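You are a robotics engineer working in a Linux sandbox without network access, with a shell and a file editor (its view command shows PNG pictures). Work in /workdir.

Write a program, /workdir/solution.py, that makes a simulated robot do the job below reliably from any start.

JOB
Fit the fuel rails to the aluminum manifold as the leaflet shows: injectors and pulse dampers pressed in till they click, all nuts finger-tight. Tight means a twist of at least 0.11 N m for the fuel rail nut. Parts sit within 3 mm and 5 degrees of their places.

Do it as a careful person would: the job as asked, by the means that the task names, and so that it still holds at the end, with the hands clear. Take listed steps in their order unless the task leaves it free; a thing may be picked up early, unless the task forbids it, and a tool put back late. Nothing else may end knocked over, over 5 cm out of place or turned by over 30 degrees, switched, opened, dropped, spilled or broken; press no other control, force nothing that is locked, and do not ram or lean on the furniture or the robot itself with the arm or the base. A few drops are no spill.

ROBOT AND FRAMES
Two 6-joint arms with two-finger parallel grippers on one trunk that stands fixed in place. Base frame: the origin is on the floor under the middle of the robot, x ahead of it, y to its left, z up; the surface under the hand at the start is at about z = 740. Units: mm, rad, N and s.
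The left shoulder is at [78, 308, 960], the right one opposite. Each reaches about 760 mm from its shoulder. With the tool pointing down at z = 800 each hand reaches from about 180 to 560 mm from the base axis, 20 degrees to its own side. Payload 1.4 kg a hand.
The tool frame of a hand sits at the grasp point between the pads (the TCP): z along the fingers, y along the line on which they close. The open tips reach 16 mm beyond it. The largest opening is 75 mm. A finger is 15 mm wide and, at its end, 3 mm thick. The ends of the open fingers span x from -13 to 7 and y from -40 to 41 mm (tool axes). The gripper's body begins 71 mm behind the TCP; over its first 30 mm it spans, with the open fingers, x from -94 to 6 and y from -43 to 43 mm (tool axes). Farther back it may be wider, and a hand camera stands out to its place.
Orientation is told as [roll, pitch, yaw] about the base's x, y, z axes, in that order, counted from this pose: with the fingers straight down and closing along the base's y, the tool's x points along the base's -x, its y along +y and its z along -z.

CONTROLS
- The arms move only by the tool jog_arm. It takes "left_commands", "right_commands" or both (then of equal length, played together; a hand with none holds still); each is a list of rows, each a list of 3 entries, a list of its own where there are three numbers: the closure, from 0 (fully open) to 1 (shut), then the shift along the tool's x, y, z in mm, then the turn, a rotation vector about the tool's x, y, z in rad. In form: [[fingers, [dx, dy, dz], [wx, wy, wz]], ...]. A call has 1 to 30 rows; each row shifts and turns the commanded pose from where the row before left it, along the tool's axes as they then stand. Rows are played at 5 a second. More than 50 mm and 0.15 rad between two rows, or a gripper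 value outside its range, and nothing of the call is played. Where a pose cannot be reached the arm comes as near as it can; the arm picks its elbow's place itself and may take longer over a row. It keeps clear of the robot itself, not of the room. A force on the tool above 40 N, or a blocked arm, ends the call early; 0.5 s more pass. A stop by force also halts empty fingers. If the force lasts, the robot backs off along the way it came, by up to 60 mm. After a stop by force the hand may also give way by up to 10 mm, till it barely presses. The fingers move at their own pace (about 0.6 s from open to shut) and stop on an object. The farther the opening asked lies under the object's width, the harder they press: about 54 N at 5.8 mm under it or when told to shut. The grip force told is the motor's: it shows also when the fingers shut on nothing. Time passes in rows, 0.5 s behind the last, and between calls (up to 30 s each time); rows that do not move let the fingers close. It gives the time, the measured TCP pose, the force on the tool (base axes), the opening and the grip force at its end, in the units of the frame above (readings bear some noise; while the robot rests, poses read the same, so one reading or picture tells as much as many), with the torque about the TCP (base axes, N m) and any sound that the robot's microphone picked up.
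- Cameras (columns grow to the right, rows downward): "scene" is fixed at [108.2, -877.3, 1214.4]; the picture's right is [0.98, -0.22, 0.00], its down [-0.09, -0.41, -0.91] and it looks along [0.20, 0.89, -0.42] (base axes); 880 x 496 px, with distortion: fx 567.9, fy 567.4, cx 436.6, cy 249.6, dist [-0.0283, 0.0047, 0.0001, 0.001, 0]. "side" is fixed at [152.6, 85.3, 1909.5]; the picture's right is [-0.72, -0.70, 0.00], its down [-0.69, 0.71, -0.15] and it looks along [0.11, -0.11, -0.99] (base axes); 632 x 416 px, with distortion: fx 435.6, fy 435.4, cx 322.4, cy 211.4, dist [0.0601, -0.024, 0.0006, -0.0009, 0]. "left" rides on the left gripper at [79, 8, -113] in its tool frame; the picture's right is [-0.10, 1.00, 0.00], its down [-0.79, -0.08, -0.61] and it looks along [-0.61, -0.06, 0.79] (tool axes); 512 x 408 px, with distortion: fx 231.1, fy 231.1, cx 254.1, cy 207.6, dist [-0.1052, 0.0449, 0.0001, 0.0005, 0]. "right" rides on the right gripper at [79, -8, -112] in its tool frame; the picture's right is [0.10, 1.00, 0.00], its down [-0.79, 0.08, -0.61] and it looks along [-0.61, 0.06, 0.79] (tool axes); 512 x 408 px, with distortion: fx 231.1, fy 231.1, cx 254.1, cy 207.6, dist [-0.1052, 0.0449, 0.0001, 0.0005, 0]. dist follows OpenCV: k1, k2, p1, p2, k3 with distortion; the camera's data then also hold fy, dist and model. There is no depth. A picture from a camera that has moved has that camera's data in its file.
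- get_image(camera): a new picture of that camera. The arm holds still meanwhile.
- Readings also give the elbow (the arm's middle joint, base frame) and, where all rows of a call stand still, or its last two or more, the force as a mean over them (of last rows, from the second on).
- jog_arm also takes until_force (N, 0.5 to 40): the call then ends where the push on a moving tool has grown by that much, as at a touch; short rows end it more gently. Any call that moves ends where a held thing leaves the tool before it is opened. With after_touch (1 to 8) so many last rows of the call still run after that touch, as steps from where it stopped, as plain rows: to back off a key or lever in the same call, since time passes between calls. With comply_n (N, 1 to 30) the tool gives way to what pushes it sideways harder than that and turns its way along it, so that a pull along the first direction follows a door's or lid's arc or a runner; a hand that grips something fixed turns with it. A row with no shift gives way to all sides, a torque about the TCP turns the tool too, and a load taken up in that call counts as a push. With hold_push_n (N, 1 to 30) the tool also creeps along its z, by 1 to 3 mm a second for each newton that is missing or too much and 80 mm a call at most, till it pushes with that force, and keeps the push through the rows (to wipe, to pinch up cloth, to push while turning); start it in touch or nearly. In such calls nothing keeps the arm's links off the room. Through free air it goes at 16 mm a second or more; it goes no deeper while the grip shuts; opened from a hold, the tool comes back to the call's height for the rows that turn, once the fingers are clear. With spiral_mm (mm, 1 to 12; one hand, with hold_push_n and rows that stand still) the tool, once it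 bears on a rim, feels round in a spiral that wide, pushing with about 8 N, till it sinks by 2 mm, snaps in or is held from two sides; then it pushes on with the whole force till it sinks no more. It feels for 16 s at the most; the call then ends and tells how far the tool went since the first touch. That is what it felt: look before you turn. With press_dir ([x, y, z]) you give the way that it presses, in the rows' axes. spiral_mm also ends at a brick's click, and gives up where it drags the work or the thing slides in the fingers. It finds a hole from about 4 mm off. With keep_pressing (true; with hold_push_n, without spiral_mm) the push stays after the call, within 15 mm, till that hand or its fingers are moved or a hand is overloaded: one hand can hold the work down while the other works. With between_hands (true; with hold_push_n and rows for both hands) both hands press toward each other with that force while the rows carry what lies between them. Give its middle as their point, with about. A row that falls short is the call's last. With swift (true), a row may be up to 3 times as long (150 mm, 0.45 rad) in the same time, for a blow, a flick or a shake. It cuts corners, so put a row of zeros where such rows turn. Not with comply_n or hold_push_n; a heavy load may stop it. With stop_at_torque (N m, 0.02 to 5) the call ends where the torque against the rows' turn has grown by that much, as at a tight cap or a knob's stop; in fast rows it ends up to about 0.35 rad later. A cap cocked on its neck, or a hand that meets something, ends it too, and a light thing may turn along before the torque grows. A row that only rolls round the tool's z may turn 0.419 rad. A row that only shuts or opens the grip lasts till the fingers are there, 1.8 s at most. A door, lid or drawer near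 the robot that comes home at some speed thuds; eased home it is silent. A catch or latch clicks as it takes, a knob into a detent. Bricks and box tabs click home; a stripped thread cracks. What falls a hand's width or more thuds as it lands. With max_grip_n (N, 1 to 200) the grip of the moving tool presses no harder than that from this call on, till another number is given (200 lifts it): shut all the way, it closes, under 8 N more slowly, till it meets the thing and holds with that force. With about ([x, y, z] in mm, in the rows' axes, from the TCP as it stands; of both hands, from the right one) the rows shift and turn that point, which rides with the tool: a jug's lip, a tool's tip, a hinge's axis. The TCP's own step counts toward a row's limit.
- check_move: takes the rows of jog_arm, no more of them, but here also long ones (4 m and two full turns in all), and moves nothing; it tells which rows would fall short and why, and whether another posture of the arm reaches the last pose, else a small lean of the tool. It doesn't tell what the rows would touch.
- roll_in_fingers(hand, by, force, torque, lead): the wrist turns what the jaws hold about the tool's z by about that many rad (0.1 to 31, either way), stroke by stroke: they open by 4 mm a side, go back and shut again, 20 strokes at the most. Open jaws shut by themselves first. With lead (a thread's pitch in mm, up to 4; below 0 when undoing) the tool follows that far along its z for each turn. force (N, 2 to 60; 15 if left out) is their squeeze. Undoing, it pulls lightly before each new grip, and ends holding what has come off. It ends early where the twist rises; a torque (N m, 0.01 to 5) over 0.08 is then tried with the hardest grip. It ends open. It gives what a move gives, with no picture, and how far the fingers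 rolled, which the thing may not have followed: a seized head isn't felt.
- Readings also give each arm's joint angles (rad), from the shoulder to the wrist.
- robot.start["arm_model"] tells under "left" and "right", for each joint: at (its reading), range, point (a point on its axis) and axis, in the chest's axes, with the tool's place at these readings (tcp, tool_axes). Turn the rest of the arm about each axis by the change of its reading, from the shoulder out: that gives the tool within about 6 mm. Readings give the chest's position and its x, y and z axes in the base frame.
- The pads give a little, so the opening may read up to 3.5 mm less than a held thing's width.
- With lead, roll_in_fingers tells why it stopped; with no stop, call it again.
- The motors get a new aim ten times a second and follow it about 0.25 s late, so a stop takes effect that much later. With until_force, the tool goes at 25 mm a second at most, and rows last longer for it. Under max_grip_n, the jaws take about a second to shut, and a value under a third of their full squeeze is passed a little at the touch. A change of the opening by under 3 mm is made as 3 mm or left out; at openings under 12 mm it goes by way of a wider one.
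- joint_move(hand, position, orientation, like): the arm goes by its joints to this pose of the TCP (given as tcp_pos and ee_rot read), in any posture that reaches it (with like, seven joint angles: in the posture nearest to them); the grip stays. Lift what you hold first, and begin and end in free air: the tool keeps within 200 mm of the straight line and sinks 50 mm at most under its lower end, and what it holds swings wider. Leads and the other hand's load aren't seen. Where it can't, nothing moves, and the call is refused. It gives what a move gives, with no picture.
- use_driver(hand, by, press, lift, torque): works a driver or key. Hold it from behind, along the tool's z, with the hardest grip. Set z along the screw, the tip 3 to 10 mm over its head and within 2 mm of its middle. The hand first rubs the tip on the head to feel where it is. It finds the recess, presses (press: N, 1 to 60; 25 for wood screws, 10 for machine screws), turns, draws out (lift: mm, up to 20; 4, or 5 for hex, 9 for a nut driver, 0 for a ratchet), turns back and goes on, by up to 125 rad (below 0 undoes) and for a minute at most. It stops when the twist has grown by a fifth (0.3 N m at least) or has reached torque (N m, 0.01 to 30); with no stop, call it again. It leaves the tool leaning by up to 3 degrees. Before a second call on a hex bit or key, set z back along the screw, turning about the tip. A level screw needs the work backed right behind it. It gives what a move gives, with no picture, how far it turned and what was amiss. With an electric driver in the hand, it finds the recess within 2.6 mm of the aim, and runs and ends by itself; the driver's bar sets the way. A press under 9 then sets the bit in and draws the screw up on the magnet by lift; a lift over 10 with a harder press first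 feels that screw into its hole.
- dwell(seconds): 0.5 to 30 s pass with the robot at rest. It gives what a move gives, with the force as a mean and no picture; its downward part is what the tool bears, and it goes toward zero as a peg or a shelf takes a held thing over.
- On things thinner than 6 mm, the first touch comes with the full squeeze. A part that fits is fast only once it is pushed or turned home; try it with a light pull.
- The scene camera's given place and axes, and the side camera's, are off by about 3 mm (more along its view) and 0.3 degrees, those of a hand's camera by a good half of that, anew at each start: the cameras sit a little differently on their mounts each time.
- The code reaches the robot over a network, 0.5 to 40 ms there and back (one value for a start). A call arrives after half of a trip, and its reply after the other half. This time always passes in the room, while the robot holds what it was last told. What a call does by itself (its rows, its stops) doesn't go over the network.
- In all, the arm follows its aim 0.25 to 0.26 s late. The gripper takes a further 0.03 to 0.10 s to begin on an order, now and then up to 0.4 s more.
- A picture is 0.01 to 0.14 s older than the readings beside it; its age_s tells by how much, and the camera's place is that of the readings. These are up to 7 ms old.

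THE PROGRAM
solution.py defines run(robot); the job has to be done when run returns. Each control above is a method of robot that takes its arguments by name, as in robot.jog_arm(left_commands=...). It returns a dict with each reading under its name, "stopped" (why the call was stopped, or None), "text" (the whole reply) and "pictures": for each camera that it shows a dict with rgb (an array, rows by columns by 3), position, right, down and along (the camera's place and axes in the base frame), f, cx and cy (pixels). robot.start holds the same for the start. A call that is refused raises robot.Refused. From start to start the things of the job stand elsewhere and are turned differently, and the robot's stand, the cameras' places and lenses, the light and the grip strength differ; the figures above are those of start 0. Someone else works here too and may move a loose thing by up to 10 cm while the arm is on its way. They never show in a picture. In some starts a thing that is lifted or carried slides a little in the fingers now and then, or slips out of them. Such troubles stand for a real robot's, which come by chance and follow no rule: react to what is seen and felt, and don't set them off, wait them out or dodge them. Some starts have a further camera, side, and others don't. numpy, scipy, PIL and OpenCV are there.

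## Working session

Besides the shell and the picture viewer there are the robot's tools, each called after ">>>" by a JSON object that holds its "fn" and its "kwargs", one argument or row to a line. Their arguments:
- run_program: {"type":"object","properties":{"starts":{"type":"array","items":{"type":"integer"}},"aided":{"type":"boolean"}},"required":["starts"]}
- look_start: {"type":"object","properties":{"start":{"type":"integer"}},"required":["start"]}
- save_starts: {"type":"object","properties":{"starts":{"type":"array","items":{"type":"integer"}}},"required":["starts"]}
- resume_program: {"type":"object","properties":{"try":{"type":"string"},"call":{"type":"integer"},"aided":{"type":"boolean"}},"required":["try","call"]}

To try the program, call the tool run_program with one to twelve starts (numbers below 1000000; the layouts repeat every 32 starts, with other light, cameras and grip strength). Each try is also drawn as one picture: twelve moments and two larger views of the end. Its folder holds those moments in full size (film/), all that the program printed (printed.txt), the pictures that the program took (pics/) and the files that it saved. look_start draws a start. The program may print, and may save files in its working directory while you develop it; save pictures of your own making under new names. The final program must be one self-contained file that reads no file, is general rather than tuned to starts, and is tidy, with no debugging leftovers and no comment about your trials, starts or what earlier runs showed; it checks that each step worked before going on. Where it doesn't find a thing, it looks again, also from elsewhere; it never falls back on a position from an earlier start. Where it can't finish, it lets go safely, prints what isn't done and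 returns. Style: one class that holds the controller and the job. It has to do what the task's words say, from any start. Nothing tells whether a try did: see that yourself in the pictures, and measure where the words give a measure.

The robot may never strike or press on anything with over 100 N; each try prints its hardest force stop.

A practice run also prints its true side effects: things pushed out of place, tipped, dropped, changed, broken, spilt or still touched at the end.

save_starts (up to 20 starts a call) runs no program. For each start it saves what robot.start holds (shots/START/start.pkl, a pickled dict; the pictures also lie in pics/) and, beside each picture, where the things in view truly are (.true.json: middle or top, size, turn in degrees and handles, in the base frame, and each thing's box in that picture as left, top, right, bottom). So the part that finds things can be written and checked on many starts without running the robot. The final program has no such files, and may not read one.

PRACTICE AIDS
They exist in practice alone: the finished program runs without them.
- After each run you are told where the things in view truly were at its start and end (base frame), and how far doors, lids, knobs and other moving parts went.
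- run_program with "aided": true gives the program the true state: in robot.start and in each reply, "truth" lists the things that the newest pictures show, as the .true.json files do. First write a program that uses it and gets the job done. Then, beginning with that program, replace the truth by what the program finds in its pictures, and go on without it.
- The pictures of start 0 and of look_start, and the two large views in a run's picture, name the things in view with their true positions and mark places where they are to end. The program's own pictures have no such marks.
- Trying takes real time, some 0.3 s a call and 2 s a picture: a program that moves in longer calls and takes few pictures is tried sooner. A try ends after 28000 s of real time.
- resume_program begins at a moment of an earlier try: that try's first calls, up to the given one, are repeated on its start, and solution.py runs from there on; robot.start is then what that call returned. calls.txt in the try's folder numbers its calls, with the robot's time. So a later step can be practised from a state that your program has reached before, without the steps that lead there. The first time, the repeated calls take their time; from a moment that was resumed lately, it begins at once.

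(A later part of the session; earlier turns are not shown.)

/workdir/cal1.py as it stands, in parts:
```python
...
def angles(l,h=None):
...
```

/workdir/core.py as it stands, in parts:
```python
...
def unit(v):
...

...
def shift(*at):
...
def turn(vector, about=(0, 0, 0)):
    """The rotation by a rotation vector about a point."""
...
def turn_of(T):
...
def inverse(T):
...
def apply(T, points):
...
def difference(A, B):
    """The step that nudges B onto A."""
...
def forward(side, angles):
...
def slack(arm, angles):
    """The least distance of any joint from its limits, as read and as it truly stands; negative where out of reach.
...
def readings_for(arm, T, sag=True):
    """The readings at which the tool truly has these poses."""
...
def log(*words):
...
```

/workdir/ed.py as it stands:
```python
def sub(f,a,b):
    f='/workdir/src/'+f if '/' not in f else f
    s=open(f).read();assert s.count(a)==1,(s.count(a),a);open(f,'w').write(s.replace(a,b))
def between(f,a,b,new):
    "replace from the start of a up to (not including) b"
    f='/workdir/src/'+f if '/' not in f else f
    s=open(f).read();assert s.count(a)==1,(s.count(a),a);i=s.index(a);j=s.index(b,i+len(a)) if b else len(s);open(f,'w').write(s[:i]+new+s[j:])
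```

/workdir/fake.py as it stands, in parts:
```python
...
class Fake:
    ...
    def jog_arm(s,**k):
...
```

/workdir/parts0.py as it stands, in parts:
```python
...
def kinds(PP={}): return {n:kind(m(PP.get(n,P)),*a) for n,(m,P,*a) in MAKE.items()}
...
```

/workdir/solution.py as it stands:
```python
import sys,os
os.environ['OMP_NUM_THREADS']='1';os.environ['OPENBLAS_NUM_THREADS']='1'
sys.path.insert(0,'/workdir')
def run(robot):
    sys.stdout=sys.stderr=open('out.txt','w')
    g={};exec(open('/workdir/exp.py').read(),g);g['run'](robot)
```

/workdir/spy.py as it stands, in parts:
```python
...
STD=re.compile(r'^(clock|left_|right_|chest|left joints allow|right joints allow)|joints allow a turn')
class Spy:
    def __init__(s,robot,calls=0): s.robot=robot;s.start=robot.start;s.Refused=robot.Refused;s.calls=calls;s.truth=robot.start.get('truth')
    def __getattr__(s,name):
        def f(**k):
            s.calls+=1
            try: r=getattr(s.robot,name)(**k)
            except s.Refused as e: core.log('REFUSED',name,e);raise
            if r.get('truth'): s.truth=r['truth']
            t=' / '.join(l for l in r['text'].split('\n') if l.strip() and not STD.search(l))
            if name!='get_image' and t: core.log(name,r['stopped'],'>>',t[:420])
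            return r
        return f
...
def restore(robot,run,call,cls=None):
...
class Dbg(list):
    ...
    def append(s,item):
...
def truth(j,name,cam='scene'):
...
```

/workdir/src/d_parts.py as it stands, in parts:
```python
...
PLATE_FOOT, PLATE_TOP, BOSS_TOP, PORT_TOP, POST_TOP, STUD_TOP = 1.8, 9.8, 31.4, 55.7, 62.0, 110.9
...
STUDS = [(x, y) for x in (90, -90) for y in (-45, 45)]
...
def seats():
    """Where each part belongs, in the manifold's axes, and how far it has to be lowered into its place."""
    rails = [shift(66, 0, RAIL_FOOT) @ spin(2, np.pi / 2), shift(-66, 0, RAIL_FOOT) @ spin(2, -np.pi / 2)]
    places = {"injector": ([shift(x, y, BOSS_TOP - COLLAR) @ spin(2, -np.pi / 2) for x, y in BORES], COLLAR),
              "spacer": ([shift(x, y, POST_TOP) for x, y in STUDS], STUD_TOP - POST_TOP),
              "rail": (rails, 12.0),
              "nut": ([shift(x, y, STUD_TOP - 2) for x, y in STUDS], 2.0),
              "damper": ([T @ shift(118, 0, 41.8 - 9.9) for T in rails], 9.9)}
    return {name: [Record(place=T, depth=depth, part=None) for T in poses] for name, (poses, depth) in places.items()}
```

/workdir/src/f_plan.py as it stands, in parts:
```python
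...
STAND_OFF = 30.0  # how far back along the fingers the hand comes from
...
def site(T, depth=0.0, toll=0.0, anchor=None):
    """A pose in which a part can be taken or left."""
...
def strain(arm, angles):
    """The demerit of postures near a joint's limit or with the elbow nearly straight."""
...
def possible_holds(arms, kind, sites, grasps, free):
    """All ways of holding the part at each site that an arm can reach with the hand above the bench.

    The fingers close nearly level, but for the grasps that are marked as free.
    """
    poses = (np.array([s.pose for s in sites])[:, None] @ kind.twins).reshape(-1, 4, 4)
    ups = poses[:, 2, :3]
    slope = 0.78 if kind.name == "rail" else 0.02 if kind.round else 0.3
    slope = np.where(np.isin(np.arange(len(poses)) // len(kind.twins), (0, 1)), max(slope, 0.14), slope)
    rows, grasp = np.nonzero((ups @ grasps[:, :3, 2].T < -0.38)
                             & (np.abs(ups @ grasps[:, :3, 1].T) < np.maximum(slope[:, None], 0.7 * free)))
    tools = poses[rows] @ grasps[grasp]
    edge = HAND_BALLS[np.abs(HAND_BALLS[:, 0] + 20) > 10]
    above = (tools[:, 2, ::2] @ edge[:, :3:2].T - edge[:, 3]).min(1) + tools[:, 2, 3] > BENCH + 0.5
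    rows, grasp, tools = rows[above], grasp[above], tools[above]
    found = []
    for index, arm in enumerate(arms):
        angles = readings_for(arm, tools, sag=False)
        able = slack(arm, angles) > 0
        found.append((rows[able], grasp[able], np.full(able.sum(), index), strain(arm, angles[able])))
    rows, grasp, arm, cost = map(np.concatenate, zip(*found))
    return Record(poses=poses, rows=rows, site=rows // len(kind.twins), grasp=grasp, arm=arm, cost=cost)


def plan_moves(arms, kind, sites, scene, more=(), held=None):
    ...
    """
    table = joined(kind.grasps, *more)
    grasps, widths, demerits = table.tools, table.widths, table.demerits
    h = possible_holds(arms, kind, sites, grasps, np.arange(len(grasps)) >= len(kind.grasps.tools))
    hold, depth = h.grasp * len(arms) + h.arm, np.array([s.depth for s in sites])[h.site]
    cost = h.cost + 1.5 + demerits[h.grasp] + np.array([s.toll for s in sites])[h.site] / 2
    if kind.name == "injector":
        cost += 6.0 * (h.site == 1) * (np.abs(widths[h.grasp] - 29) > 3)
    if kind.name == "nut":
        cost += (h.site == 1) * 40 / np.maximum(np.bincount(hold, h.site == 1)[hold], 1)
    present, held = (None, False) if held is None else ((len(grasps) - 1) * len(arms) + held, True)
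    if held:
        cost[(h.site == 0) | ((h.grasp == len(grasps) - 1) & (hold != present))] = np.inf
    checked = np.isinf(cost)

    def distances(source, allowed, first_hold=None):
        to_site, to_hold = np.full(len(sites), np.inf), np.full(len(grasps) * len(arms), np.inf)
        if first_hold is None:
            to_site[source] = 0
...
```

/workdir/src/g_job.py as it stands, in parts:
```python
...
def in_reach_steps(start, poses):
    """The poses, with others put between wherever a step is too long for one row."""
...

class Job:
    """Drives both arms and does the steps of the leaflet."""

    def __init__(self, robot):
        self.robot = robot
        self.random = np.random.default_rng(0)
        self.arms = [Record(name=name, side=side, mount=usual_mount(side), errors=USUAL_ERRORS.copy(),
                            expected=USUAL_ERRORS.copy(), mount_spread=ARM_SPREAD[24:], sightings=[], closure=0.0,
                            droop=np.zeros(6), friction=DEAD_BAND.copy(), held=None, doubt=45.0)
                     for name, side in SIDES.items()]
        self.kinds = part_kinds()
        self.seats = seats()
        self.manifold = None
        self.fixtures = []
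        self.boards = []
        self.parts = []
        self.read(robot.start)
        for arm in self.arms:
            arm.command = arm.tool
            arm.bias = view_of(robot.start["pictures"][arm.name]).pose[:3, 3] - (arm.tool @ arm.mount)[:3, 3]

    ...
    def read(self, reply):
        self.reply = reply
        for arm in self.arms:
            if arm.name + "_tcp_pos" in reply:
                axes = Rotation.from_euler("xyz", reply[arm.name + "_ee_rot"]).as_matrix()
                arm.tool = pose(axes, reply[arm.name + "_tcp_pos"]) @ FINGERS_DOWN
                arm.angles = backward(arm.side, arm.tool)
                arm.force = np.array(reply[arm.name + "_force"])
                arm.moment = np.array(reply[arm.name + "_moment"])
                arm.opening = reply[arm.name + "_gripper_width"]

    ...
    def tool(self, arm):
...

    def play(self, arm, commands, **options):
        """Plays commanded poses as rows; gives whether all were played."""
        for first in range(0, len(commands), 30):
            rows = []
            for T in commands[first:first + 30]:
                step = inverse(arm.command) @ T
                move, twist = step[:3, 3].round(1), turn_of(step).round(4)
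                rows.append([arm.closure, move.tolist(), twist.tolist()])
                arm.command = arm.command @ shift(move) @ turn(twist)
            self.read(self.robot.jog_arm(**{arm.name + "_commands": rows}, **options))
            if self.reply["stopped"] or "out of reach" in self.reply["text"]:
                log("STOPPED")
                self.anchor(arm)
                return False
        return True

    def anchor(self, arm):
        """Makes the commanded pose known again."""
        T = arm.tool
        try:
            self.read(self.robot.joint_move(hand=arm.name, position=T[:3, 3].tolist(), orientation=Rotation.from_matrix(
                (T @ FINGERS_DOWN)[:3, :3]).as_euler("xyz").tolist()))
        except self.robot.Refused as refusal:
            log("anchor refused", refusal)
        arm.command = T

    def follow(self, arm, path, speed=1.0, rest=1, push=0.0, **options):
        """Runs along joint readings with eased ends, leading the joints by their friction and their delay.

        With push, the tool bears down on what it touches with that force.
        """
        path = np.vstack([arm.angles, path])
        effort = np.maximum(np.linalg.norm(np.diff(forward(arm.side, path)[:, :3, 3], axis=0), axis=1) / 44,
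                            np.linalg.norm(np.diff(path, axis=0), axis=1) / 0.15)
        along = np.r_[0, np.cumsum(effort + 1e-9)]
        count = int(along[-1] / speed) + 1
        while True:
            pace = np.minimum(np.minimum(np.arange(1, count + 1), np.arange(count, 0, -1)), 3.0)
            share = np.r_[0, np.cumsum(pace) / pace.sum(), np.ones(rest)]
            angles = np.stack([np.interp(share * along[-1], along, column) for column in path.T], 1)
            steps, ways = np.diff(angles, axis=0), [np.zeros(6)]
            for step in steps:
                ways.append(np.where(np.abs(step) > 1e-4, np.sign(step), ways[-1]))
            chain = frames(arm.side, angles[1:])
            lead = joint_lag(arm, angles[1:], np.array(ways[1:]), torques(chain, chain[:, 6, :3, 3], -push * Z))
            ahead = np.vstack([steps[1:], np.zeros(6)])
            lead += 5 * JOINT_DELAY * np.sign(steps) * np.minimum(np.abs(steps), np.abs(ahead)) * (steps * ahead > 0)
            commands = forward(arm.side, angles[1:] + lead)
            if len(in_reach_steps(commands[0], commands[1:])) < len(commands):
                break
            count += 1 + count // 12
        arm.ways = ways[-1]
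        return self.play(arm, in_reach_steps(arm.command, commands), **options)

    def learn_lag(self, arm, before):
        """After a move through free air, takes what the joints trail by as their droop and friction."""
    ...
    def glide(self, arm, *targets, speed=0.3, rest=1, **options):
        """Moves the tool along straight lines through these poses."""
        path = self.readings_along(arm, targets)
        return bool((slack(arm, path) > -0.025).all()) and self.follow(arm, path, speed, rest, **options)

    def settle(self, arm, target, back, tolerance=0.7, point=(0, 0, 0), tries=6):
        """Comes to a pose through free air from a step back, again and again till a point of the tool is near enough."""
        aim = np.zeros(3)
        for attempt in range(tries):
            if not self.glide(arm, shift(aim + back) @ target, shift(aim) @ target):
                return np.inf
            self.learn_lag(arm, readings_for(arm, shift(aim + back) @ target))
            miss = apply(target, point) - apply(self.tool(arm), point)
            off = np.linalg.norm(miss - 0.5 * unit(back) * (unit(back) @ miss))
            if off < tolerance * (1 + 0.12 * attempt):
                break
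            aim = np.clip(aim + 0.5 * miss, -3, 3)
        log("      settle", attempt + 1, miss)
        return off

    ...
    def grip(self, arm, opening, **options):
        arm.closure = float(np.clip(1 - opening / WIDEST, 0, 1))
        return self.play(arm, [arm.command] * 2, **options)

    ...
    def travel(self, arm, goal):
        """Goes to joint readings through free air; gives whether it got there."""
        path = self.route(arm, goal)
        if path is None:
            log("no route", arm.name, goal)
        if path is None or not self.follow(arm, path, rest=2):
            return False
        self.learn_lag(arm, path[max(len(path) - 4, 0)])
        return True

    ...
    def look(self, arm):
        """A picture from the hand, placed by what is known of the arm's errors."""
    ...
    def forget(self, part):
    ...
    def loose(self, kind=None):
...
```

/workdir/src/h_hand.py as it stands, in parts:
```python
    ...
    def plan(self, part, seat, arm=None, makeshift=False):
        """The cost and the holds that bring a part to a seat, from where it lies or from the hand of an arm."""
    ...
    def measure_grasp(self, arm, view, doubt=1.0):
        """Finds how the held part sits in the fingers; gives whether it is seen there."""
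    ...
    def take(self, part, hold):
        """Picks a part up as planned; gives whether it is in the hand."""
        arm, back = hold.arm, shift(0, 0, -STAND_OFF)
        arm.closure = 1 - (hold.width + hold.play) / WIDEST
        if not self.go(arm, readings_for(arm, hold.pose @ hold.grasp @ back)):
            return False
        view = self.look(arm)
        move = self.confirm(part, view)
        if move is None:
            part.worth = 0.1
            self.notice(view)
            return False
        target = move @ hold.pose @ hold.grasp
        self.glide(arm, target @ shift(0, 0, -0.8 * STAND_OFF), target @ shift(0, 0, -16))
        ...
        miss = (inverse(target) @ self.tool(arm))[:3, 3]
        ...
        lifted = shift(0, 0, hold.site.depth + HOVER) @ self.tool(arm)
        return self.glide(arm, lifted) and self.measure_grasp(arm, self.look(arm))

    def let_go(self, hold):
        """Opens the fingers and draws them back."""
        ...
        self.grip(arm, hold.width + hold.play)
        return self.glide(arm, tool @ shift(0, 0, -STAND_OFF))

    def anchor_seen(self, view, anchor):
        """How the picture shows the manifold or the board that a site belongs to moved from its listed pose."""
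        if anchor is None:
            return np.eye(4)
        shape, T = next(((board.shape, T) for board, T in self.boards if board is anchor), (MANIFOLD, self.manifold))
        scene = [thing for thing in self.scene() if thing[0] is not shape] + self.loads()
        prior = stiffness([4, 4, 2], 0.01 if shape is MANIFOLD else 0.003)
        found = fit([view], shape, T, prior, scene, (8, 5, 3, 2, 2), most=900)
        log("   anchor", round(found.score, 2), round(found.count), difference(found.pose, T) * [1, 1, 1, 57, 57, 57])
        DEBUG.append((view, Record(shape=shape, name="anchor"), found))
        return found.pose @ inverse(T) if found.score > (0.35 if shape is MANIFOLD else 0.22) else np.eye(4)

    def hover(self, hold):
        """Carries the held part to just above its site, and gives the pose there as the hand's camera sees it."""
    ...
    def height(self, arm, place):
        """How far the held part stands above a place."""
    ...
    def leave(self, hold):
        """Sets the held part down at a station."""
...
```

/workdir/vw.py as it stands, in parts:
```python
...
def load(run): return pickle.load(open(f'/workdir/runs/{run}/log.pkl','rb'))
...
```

```bash
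cd /workdir; cp -r src src_ctx5; cat > /tmp/e1.py <<'EOF'
from ed import *
sub('g_job.py','''class Job:
''','''class Mishap(Exception):
    """A step that didn't go as planned."""


class Job:
''')
between('g_job.py','    def play(self, arm','    def anchor(self','''    def play(self, arm, commands, **options):
        """Plays commanded poses as rows."""
        for first in range(0, len(commands), 30):
            rows = []
            for T in commands[first:first + 30]:
                step = inverse(arm.command) @ T
                move, twist = step[:3, 3].round(1), turn_of(step).round(4)
                rows.append([arm.closure, move.tolist(), twist.tolist()])
                arm.command = arm.command @ shift(move) @ turn(twist)
            self.read(self.robot.jog_arm(**{arm.name + "_commands": rows}, **options))
            stopped = self.reply["stopped"] or "out of reach" in self.reply["text"] and "out of reach"
            if stopped or "hold_push_n" in options:
                self.anchor(arm)
            if stopped:
                if arm.held and "left the tool" in stopped:
                    self.lose(arm)
                raise Mishap(stopped)

''')
sub('g_job.py','''        self.reply = reply
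''','''        self.reply = reply
        self.clicks += any(word in reply["text"].partition("heard:")[2] for word in ("snap", "click"))
''')
sub('g_job.py','''        self.parts = []
        self.read''','''        self.parts = []
        self.leads = []
        self.clicks = 0
        self.read''')
sub('g_job.py','return self.play(arm, in_reach_steps(arm.command, commands), **options)\n\n    def learn','self.play(arm, in_reach_steps(arm.command, commands), **options)\n\n    def learn')
sub('g_job.py','''        return bool((slack(arm, path) > -0.025).all()) and self.follow(arm, path, speed, rest, **options)
''','''        if (slack(arm, path) < -0.025).any():
            raise Mishap("out of reach")
        self.follow(arm, path, speed, rest, **options)
''')
sub('g_job.py','''            if not self.glide(arm, shift(aim + back) @ target, shift(aim) @ target):
                return np.inf
''','''            self.glide(arm, shift(aim + back) @ target, shift(aim) @ target)
''')
sub('g_job.py','        return self.play(arm, in_reach_steps(arm.command, commands), **options)','        self.play(arm, in_reach_steps(arm.command, commands), **options)')
sub('g_job.py','return self.play(arm, [arm.command] * 2, **options)','self.play(arm, [arm.command] * 2, **options)')
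sub('g_job.py','''        if path is None:
            log("no route", arm.name, goal)
        if path is None or not self.follow(arm, path, rest=2):
            return False
''','''        if path is None:
            log("no route", arm.name, goal)
            return False
        self.follow(arm, path, rest=2)
''')
sub('h_hand.py','''        return self.glide(arm, lifted) and self.measure_grasp(arm, self.look(arm))''','''        self.glide(arm, lifted)
        return self.measure_grasp(arm, self.look(arm))''')
sub('h_hand.py','''        return self.glide(arm, tool @ shift(0, 0, -STAND_OFF))''','''        self.glide(arm, tool @ shift(0, 0, -STAND_OFF))

    def lose(self, arm):
        """Notes that the held part has fallen, and where to look for it."""
        self.leads.append(apply(self.tool(arm) @ inverse(arm.grasp), arm.held.kind.shape.middle))
        self.forget(arm.held)
        arm.held = None

    def spiral(self, arm, width, force):
        """Lets the robot feel the held part into a hole below it and push it home."""
        T = self.tool(arm)
        ends = forward(arm.side, readings_for(arm, np.array([T, shift(0, 0, -5) @ T])))[:, :3, 3]
        self.play(arm, [arm.command] * 3, hold_push_n=force, spiral_mm=width,
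                  press_dir=unit((ends[1] - ends[0]) @ arm.command[:3, :3]).round(3).tolist())''')
sub('d_parts.py','"nut": ([shift(x, y, STUD_TOP - 2) for x, y in STUDS], 2.0)','"nut": ([shift(x, y, STUD_TOP - 1.3) for x, y in STUDS], 1.3)')
sub('f_plan.py','''    if kind.name == "nut":
        cost += (h.site == 1) * 40 / np.maximum(np.bincount(hold, h.site == 1)[hold], 1)
''','''    cost += (h.site == 1) * (16.0 if kind.name in ("nut", "damper") else 8.0) * np.maximum(-0.55 - h.elbow, 0)
''')
sub('f_plan.py','''np.full(able.sum(), index), strain(arm, angles[able])))
    rows, grasp, arm, cost = map(np.concatenate, zip(*found))
    return Record(poses=poses, rows=rows, site=rows // len(kind.twins), grasp=grasp, arm=arm, cost=cost)''','''np.full(able.sum(), index), strain(arm, angles[able]), angles[able, 2]))
    rows, grasp, arm, cost, elbow = map(np.concatenate, zip(*found))
    return Record(poses=poses, rows=rows, site=rows // len(kind.twins), grasp=grasp, arm=arm, cost=cost, elbow=elbow)''')
EOF
python /tmp/e1.py 2>&1 | tail -3 || true; PYTHONPATH=/workdir python /tmp/e1.py 2>&1 | tail -3
cat > exp.py <<'EOF'
from spy import *
def run(robot):
    j=restore(robot,'018_start0',270);j.clicks=0;j.leads=[];j.read(robot.start);core.DEBUG=Dbg()
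    try:
        j.seats['spacer']+=seats()['spacer'][2:];j.seats['injector']+=seats()['injector'][3:]
        for name,offs in (('spacer',[(3,0),(0,-3.5)]),('injector',[(-3.5,3)])):
            kind=j.kinds[name]
            for off in offs:
                seat=next(s for s in j.seats[name] if s.part is None)
                while True:
                    arm=next((a for a in j.arms if a.held),None)
                    if arm:
                        c,H=j.plan(arm.held,seat,arm);log('PLAN',c,' | '.join(map(tell,H)))
                        if len(H)==1: break
                        j.leave(H[0])
                    else:
                        (c,H),part=min([(j.plan(p,seat),p) for p in j.loose(kind)],key=lambda i:i[0][0]);log('PLAN',c,' | '.join(map(tell,H)))
                        j.take(part,H[0])
                h=H[0];place=j.hover(h);part=arm.held;foot=inverse(arm.grasp)[:3,3]
                show=lambda t:log(t,difference(j.tool(arm)@inverse(arm.grasp),place)*[1,1,1,57,57,57],arm.force,[(x['name'][:8],x.get('middle') or x.get('top')) for x in truth(j,name) if (x.get('middle') or x.get('top'))[2]>775][-3:])
                j.settle(arm,shift(*off,h.site.depth+2.5)@place@arm.grasp,6*Z,.7,foot);show('before')
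                try: j.spiral(arm,5,25 if name=='injector' else 10)
                except Mishap as e: log('MISHAP',e)
                show('after')
                if j.height(arm,place)>5: j.glide(arm,shift(0,0,-j.height(arm,place))@j.tool(arm),speed=.15);show('down')
                j.let_go(h);part.pose,part.seat,seat.part=j.manifold@seat.place,seat,part
    except Exception: traceback.print_exc()
EOF
python -c "import spy; import pickle; print(pickle.load(open('truth.pkl','rb'))[0][:2] if isinstance(pickle.load(open('truth.pkl','rb'))[0],list) else 0)"; diff -rq src src_ctx5
```

```text
    s=open(f).read();assert s.count(a)==1,(s.count(a),a);open(f,'w').write(s.replace(a,b))
                            ^^^^^^^^^^^^^
AssertionError: (0, '        self.parts = []\n        self.read')
[{'name': 'rail spacer', 'centre': [225.0, -273.0, 758.0], 'size': [15.0, 15.0, 37.0], 'yaw': 24.0, 'tilt': 0, 'foot_top_z': [740.0, 777.0]}, {'name': 'rail spacer', 'centre': [182.0, -139.0, 758.0], 'size': [15.0, 15.0, 37.0], 'yaw': -68.0, 'tilt': 0, 'foot_top_z': [740.0, 777.0]}]
Files src/d_parts.py and src_ctx5/d_parts.py differ
Files src/f_plan.py and src_ctx5/f_plan.py differ
Files src/g_job.py and src_ctx5/g_job.py differ
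Files src/h_hand.py and src_ctx5/h_hand.py differ
```

```bash
cd /workdir; cp src_ctx5/*.py src/; PYTHONPATH=/workdir python /tmp/e1.py 2>&1 | tail -3; grep -c "class Mishap" src/g_job.py; grep -c "self.clicks +=" src/g_job.py; sed -i "s/(x.get('middle') or x.get('top'))/x['centre']/; s/x.get('middle') or x.get('top')/x['centre']/" exp.py; grep -n centre exp.py | cut -c1-80; python -c "import spy"
```

```text
1
1
20:                show=lambda t:log(t,difference(j.tool(arm)@inverse(arm.grasp)
```

>>> {"fn": "resume_program", "kwargs": {
  "try": "018_start0",
  "call": 270,
  "aided": true
}}

```text
start 0: the program did not end by itself; ended at 24426 s after 18458 calls; force stops 0; side effects: none; picture: runs/031_start0/film.png
truly, at the start (base frame, mm): rail spacer middle [225.0, -273.0, 758.0], turned 24.0 degrees; rail spacer middle [182.0, -139.0, 758.0], turned -68.0 degrees; rail spacer middle [273.0, -24.0, 758.0], turned 93.0 degrees; rail spacer middle [511.0, -248.0, 758.0], turned 125.0 degrees; fuel rail middle [210.0, 196.0, 761.0], turned -94.0 degrees; fuel rail middle [230.0, -103.0, 761.0], turned -90.0 degrees; fuel injector middle [480.0, 485.0, 749.0], turned -16.0 degrees; fuel injector middle [571.0, 298.0, 749.0], turned 160.0 degrees; fuel injector middle [303.0, 241.0, 749.0], turned 75.0 degrees; fuel injector middle [385.0, 305.0, 780.0], turned -90.0 degrees; fuel injector middle [278.0, 370.0, 749.0], turned -32.0 degrees; fuel injector middle [370.0, 472.0, 749.0], turned -8.0 degrees; fuel rail nut middle [280.0, -394.0, 745.0], turned -89.0 degrees; fuel rail nut middle [319.0, -246.0, 761.0], turned -76.0 degrees; fuel rail nut middle [314.0, -395.0, 745.0], turned -66.0 degrees; fuel rail nut middle [337.0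, -125.0, 745.0], turned -96.0 degrees
truly, at the end (base frame, mm): rail spacer middle [490.0, 95.0, 820.0], turned 168.0 degrees; rail spacer middle [182.0, -139.0, 758.0], turned -68.0 degrees; rail spacer middle [347.0, 15.0, 757.0], turned -1.0 degrees; rail spacer middle [490.0, 5.0, 820.0], turned -172.0 degrees; fuel rail middle [210.0, 196.0, 761.0], turned -94.0 degrees; fuel rail middle [230.0, -103.0, 761.0], turned -90.0 degrees; fuel injector middle [466.0, 134.0, 790.0], turned -89.0 degrees; fuel injector middle [571.0, 298.0, 749.0], turned 160.0 degrees; fuel injector middle [303.0, 241.0, 749.0], turned 75.0 degrees; fuel injector middle [466.0, -46.0, 790.0], turned -87.0 degrees; fuel injector middle [278.0, 370.0, 749.0], turned -32.0 degrees; fuel injector middle [466.0, 44.0, 790.0], turned -89.0 degrees; fuel rail nut middle [280.0, -394.0, 745.0], turned -89.0 degrees; fuel rail nut middle [319.0, -246.0, 761.0], turned -76.0 degrees; fuel rail nut middle [314.0, -395.0, 745.0], turned -66.0 degrees; fuel rail nut middle [337.0, -125.0, 745.0], turned -96.0 degrees
```

```bash
cd /workdir; wc -l runs/031_start0/out.txt; cut -c1-220 runs/031_start0/out.txt | head -60; echo ...; tail -8 runs/031_start0/out.txt | cut -c1-200; du -sh runs/031_start0; df -h /workdir | tail -1
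```

```text
18418 runs/031_start0/out.txt
 475 #270 PLAN 3.5786190777813767 r@[274 -23] t0 l40 w15.2 | r@seat[309   7] t0 l40 w15.2
 484 #272    confirm spacer 0.68 [-1.48  1.85  0.31]
 487 #274       settle 1 [ 0.61  0.2  -0.09]
 488 #275    shut 13.9 15.2 [ 0.1   0.61 -0.21]
 489 #277    grasp 0 0.62 40 [ 0.37 -0.07  0.21] [ 0.17 -0.96 -0.04]
 489 #277 PLAN 1.53274313179448 r@seat[309   7] t0 l41 w13.9
 498 #280    anchor 0.64 518 [-0.19  0.01  0.37  0.1   0.01 -0.13]
 498 #280    grasp 0 0.65 39 [-0.49  0.03  0.58] [-0.1   0.36  0.12]
 506 #286       settle 6 [-0.08 -1.65  0.04]
 506 #287 before [ 3.08  1.65 51.36 -0.05  0.25  0.4 ] [-1.2 -0.5  1.8] [('rail spa', [490.0, 95.0, 820.0]), ('rail spa', [313.0, 7.0, 871.0]), ('rail spa', [491.0, 5.0, 820.0])]
 506 #288 jog_arm None >> the right tool went since the first touch: [20.8, 4.2, -63.9]
 517 #290 after [ 28.44  11.36 -14.21   3.78  -3.84  -0.49] [-0.4  0.3  1. ] [('rail spa', [490.0, 95.0, 820.0]), ('rail spa', [337.0, 16.0, 806.0]), ('rail spa', [491.0, 5.0, 820.0])]
 520 #292 PLAN 3.835367672613403 r@[ 180 -140] t0 l12 w15.2 | r@seat[309  97] t0 l12 w15.2
 534 #295    confirm spacer 0 [0. 0. 0.]
 534 #295 PLAN 3.835367672613403 r@[ 180 -140] t0 l12 w15.2 | r@seat[309  97] t0 l12 w15.2
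 536 #297    confirm spacer 0 [0. 0. 0.]
 536 #297 PLAN 3.835367672613403 r@[ 180 -140] t0 l12 w15.2 | r@seat[309  97] t0 l12 w15.2
 539 #299    confirm spacer 0 [0. 0. 0.]
 539 #299 PLAN 3.835367672613403 r@[ 180 -140] t0 l12 w15.2 | r@seat[309  97] t0 l12 w15.2
 542 #301    confirm spacer 0 [0. 0. 0.]
 542 #301 PLAN 3.835367672613403 r@[ 180 -140] t0 l12 w15.2 | r@seat[309  97] t0 l12 w15.2
 544 #303    confirm spacer 0 [0. 0. 0.]
 544 #303 PLAN 3.835367672613403 r@[ 180 -140] t0 l12 w15.2 | r@seat[309  97] t0 l12 w15.2
 547 #305    drift [-0.58  0.46  0.05]
 548 #307    drift [-0.58  0.56  0.15]
 549 #309    drift [-0.48  0.56  0.15]
 549 #311    drift [-0.48  0.56  0.05]
 550 #312    confirm spacer 0 [0. 0. 0.]
 550 #312 PLAN 3.835367672613403 r@[ 180 -140] t0 l12 w15.2 | r@seat[309  97] t0 l12 w15.2
 553 #314    confirm spacer 0 [0. 0. 0.]
 553 #314 PLAN 3.835367672613403 r@[ 180 -140] t0 l12 w15.2 | r@seat[309  97] t0 l12 w15.2
 555 #316    confirm spacer 0 [0. 0. 0.]
 555 #316 PLAN 3.835367672613403 r@[ 180 -140] t0 l12 w15.2 | r@seat[309  97] t0 l12 w15.2
 558 #318    confirm spacer 0 [0. 0. 0.]
 558 #318 PLAN 3.835367672613403 r@[ 180 -140] t0 l12 w15.2 | r@seat[309  97] t0 l12 w15.2
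 560 #320    confirm spacer 0 [0. 0. 0.]
 560 #320 PLAN 3.835367672613403 r@[ 180 -140] t0 l12 w15.2 | r@seat[309  97] t0 l12 w15.2
 563 #322    confirm spacer 0 [0. 0. 0.]
 563 #322 PLAN 3.835367672613403 r@[ 180 -140] t0 l12 w15.2 | r@seat[309  97] t0 l12 w15.2
 566 #324    confirm spacer 0 [0. 0. 0.]
 566 #324 PLAN 3.835367672613403 r@[ 180 -140] t0 l12 w15.2 | r@seat[309  97] t0 l12 w15.2
 568 #326    confirm spacer 0 [0. 0. 0.]
 568 #326 PLAN 3.835367672613403 r@[ 180 -140] t0 l12 w15.2 | r@seat[309  97] t0 l12 w15.2
 570 #328    confirm spacer 0 [0. 0. 0.]
 570 #328 PLAN 3.835367672613403 r@[ 180 -140] t0 l12 w15.2 | r@seat[309  97] t0 l12 w15.2
 573 #330    confirm spacer 0 [0. 0. 0.]
 573 #330 PLAN 3.835367672613403 r@[ 180 -140] t0 l12 w15.2 | r@seat[309  97] t0 l12 w15.2
 576 #332    confirm spacer 0 [0. 0. 0.]
 576 #332 PLAN 3.835367672613403 r@[ 180 -140] t0 l12 w15.2 | r@seat[309  97] t0 l12 w15.2
 578 #334    confirm spacer 0 [0. 0. 0.]
 578 #334 PLAN 3.835367672613403 r@[ 180 -140] t0 l12 w15.2 | r@seat[309  97] t0 l12 w15.2
 580 #336    confirm spacer 0 [0. 0. 0.]
 580 #336 PLAN 3.835367672613403 r@[ 180 -140] t0 l12 w15.2 | r@seat[309  97] t0 l12 w15.2
 583 #338    confirm spacer 0 [0. 0. 0.]
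 583 #338 PLAN 3.835367672613403 r@[ 180 -140] t0 l12 w15.2 | r@seat[309  97] t0 l12 w15.2
 586 #340    confirm spacer 0 [0. 0. 0.]
 586 #340 PLAN 3.835367672613403 r@[ 180 -140] t0 l12 w15.2 | r@seat[309  97] t0 l12 w15.2
 588 #342    confirm spacer 0 [0. 0. 0.]
 588 #342 PLAN 3.835367672613403 r@[ 180 -140] t0 l12 w15.2 | r@seat[309  97] t0 l12 w15.2
 591 #344    confirm spacer 0 [0. 0. 0.]
...
24416 #18721    confirm spacer 0 [0. 0. 0.]
24416 #18721 PLAN 3.835367672613403 r@[ 180 -140] t0 l12 w15.2 | r@seat[309  97] t0 l12 w15.2
24418 #18723    confirm spacer 0 [0. 0. 0.]
24418 #18723 PLAN 3.835367672613403 r@[ 180 -140] t0 l12 w15.2 | r@seat[309  97] t0 l12 w15.2
24421 #18725    confirm spacer 0 [0. 0. 0.]
24421 #18725 PLAN 3.835367672613403 r@[ 180 -140] t0 l12 w15.2 | r@seat[309  97] t0 l12 w15.2
24423 #18727    confirm spacer 0 [0. 0. 0.]
24423 #18727 PLAN 3.835367672613403 r@[ 180 -140] t0 l12 w15.2 | r@seat[309  97] t0 l12 w15.2
5.4G	runs/031_start0
/dev/vda        252G  8.3G   73G  11% /
```

```bash
cd /workdir; rm -rf runs/031_start0/pics runs/031_start0/views runs/031_start0/fits; 
cat > stub.py <<'EOF'
import sys,os,threading,time,re
os.environ['OMP_NUM_THREADS']='1';os.environ['OPENBLAS_NUM_THREADS']='1'
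sys.path.insert(0,'/workdir')
def run(robot):
    sys.stdout=sys.stderr=open('out.txt','w')
    src=open('/workdir/exp.py').read();limit=int((re.findall(r'LIMIT=(\d+)',src) or [900])[0])
    t=threading.Timer(limit+120,lambda:os._exit(3));t.daemon=True;t.start()
    g={};exec(src,g);sys.modules['spy'].END[0]=time.time()+limit
    try: g['run'](robot)
    except KeyboardInterrupt: print('WATCHDOG')
    finally: t.cancel();sys.stdout.flush()
EOF
cp stub.py solution.py
python - <<'EOF'
from ed import *
sub('/workdir/spy.py',"class Spy:","END=[time.time()+900]\nclass Spy:")
sub('/workdir/spy.py',"            s.calls+=1\n","            s.calls+=1\n            if time.time()>END[0]: raise KeyboardInterrupt\n")
EOF
python - <<'EOF'
import pickle,collections
T=pickle.load(open('/workdir/truth.pkl','rb'))
c=collections.Counter()
for n in range(32):
    for t in T[n]:
        c[t['name'],int(round(t['tilt']/15)*15),round(t['foot_top_z'][0])]+=1
for k in sorted(c): print(k,c[k])
EOF
cat t7.py | head -50
```

```text
('fuel injector', 0, 748) 2
('fuel injector', 90, 737) 190
('fuel rail', 0, 740) 64
('fuel rail nut', 0, 740) 62
('fuel rail nut', 0, 756) 56
('fuel rail nut', 90, 736) 1
('fuel rail nut', 90, 740) 1
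('fuel rail nut', 105, 736) 2
('fuel rail nut', 105, 739) 2
('fuel rail nut', 180, 740) 3
('pulse damper', 0, 740) 1
('rail spacer', 0, 740) 125
('rail spacer', 0, 742) 1
('rail spacer', 0, 748) 1
('rail spacer', 90, 737) 1
from spy import *
TR=pickle.load(open('truth.pkl','rb'))
def world(n,base=('016_start0',92)):
    "a job with the true layout n"
    j=restore(None,*base);s=pickle.load(open(f'shots/{n}/start.pkl','rb'));j.robot=Record(start=s,calls=0);lg=core.log;core.log=lambda *a:0
    V=j.find_manifold();j.manifold=shift(*(j.manifold[:2,3]/50).round()*50,740)
    for v in V: v.wood=wood_tint(v)
    j.find_leaflet(V);core.log=lg
    j.boards=[(b,j.manifold@shift(*b.usual,0)) for b in (RACK,TRAY)];j.parts=[]
    for t in TR[n]:
        k=j.kinds[[x for x in ('injector','spacer','nut','damper','rail') if x in t['name']][0]]
        if t['tilt']<20: T=spin(2,np.radians(t['yaw']));z=t['foot_top_z'][0]
        elif t['tilt']>160: T=spin(0,np.pi);z=t['foot_top_z'][1]
        else:
            T=resting(k,k.rests[1] if k.name=='injector' else k.rests[-1],740);z=T[2,3]
            if k.name=='injector': T=spin(2,np.radians(t['yaw'])-heading(T[:3,0]))@T
        T[2,3]=z;T[:2,3]+=np.array(t['centre'][:2])-apply(T,k.shape.middle)[:2]
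        j.parts.append(Record(kind=k,pose=T,seat=None,mishaps=0,merit=1,worth=1))
    for i,(b,T) in enumerate(j.boards):
        for d in sorted(itertools.product(range(-30,31,6),repeat=2),key=lambda d:np.hypot(*d)):
            U=shift(*d,0)@T
            if min(clearance(apply(p.pose,p.kind.spots),[(b.shape,U)]).min() for p in j.parts if apply(p.pose,p.kind.shape.corners)[:,2].min()<741)>3: j.boards[i]=(b,U);break
    return j
def draw_world(j,f=1.2,marks=()):
    im=np.full((int(620*f),int(1300*f),3),60,np.uint8);px=lambda p:np.int32(np.c_[650-p[:,1],760-p[:,0]]*f)
    for s,T in sorted(j.scene(),key=lambda x:-x[0].radius):
        for o in s.solids: cv2.fillConvexPoly(im,cv2.convexHull(px(apply(T,o.corners))),list(PAINTS.values())[o.paint])
    for m in marks: cv2.circle(im,tuple(map(int,px(m[None])[0])),int(45*f),(255,255,0),1)
    return im
if __name__=='__main__':
  for n in eval(sys.argv[1]):
    j=world(n);out=[];t=time.time()
    for name in sys.argv[2].split(','):
        k=j.kinds[name]
        for other in j.kinds:
            if other==name: break
            for s in j.seats[other]:
                if s.part is None:
                    p=(j.loose(j.kinds[other]) or [None])[0]
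                    if p: p.pose=j.manifold@s.place;p.seat=s;s.part=p
        for s in j.seats[name]:
            if not j.loose(k): break
            (c,H),p=min(((j.plan(p,s),p) for p in j.loose(k)),key=lambda x:x[0][0])
            if not H: (c,H),p=min(((j.plan(p,s,makeshift=True),p) for p in j.loose(k)),key=lambda x:x[0][0]);out.append('m')
            out.append(f'{c:.0f}' if H else f'INF{apply(p.pose,k.shape.middle)[:2].round()}{j.seats[name].index(s) if 0 else ""}')
            p.pose=j.manifold@s.place;p.seat=s;s.part=p
        out.append('|')
    print(n,j.manifold[:2,3],*out,f'{time.time()-t:.0f}s',flush=True)
```

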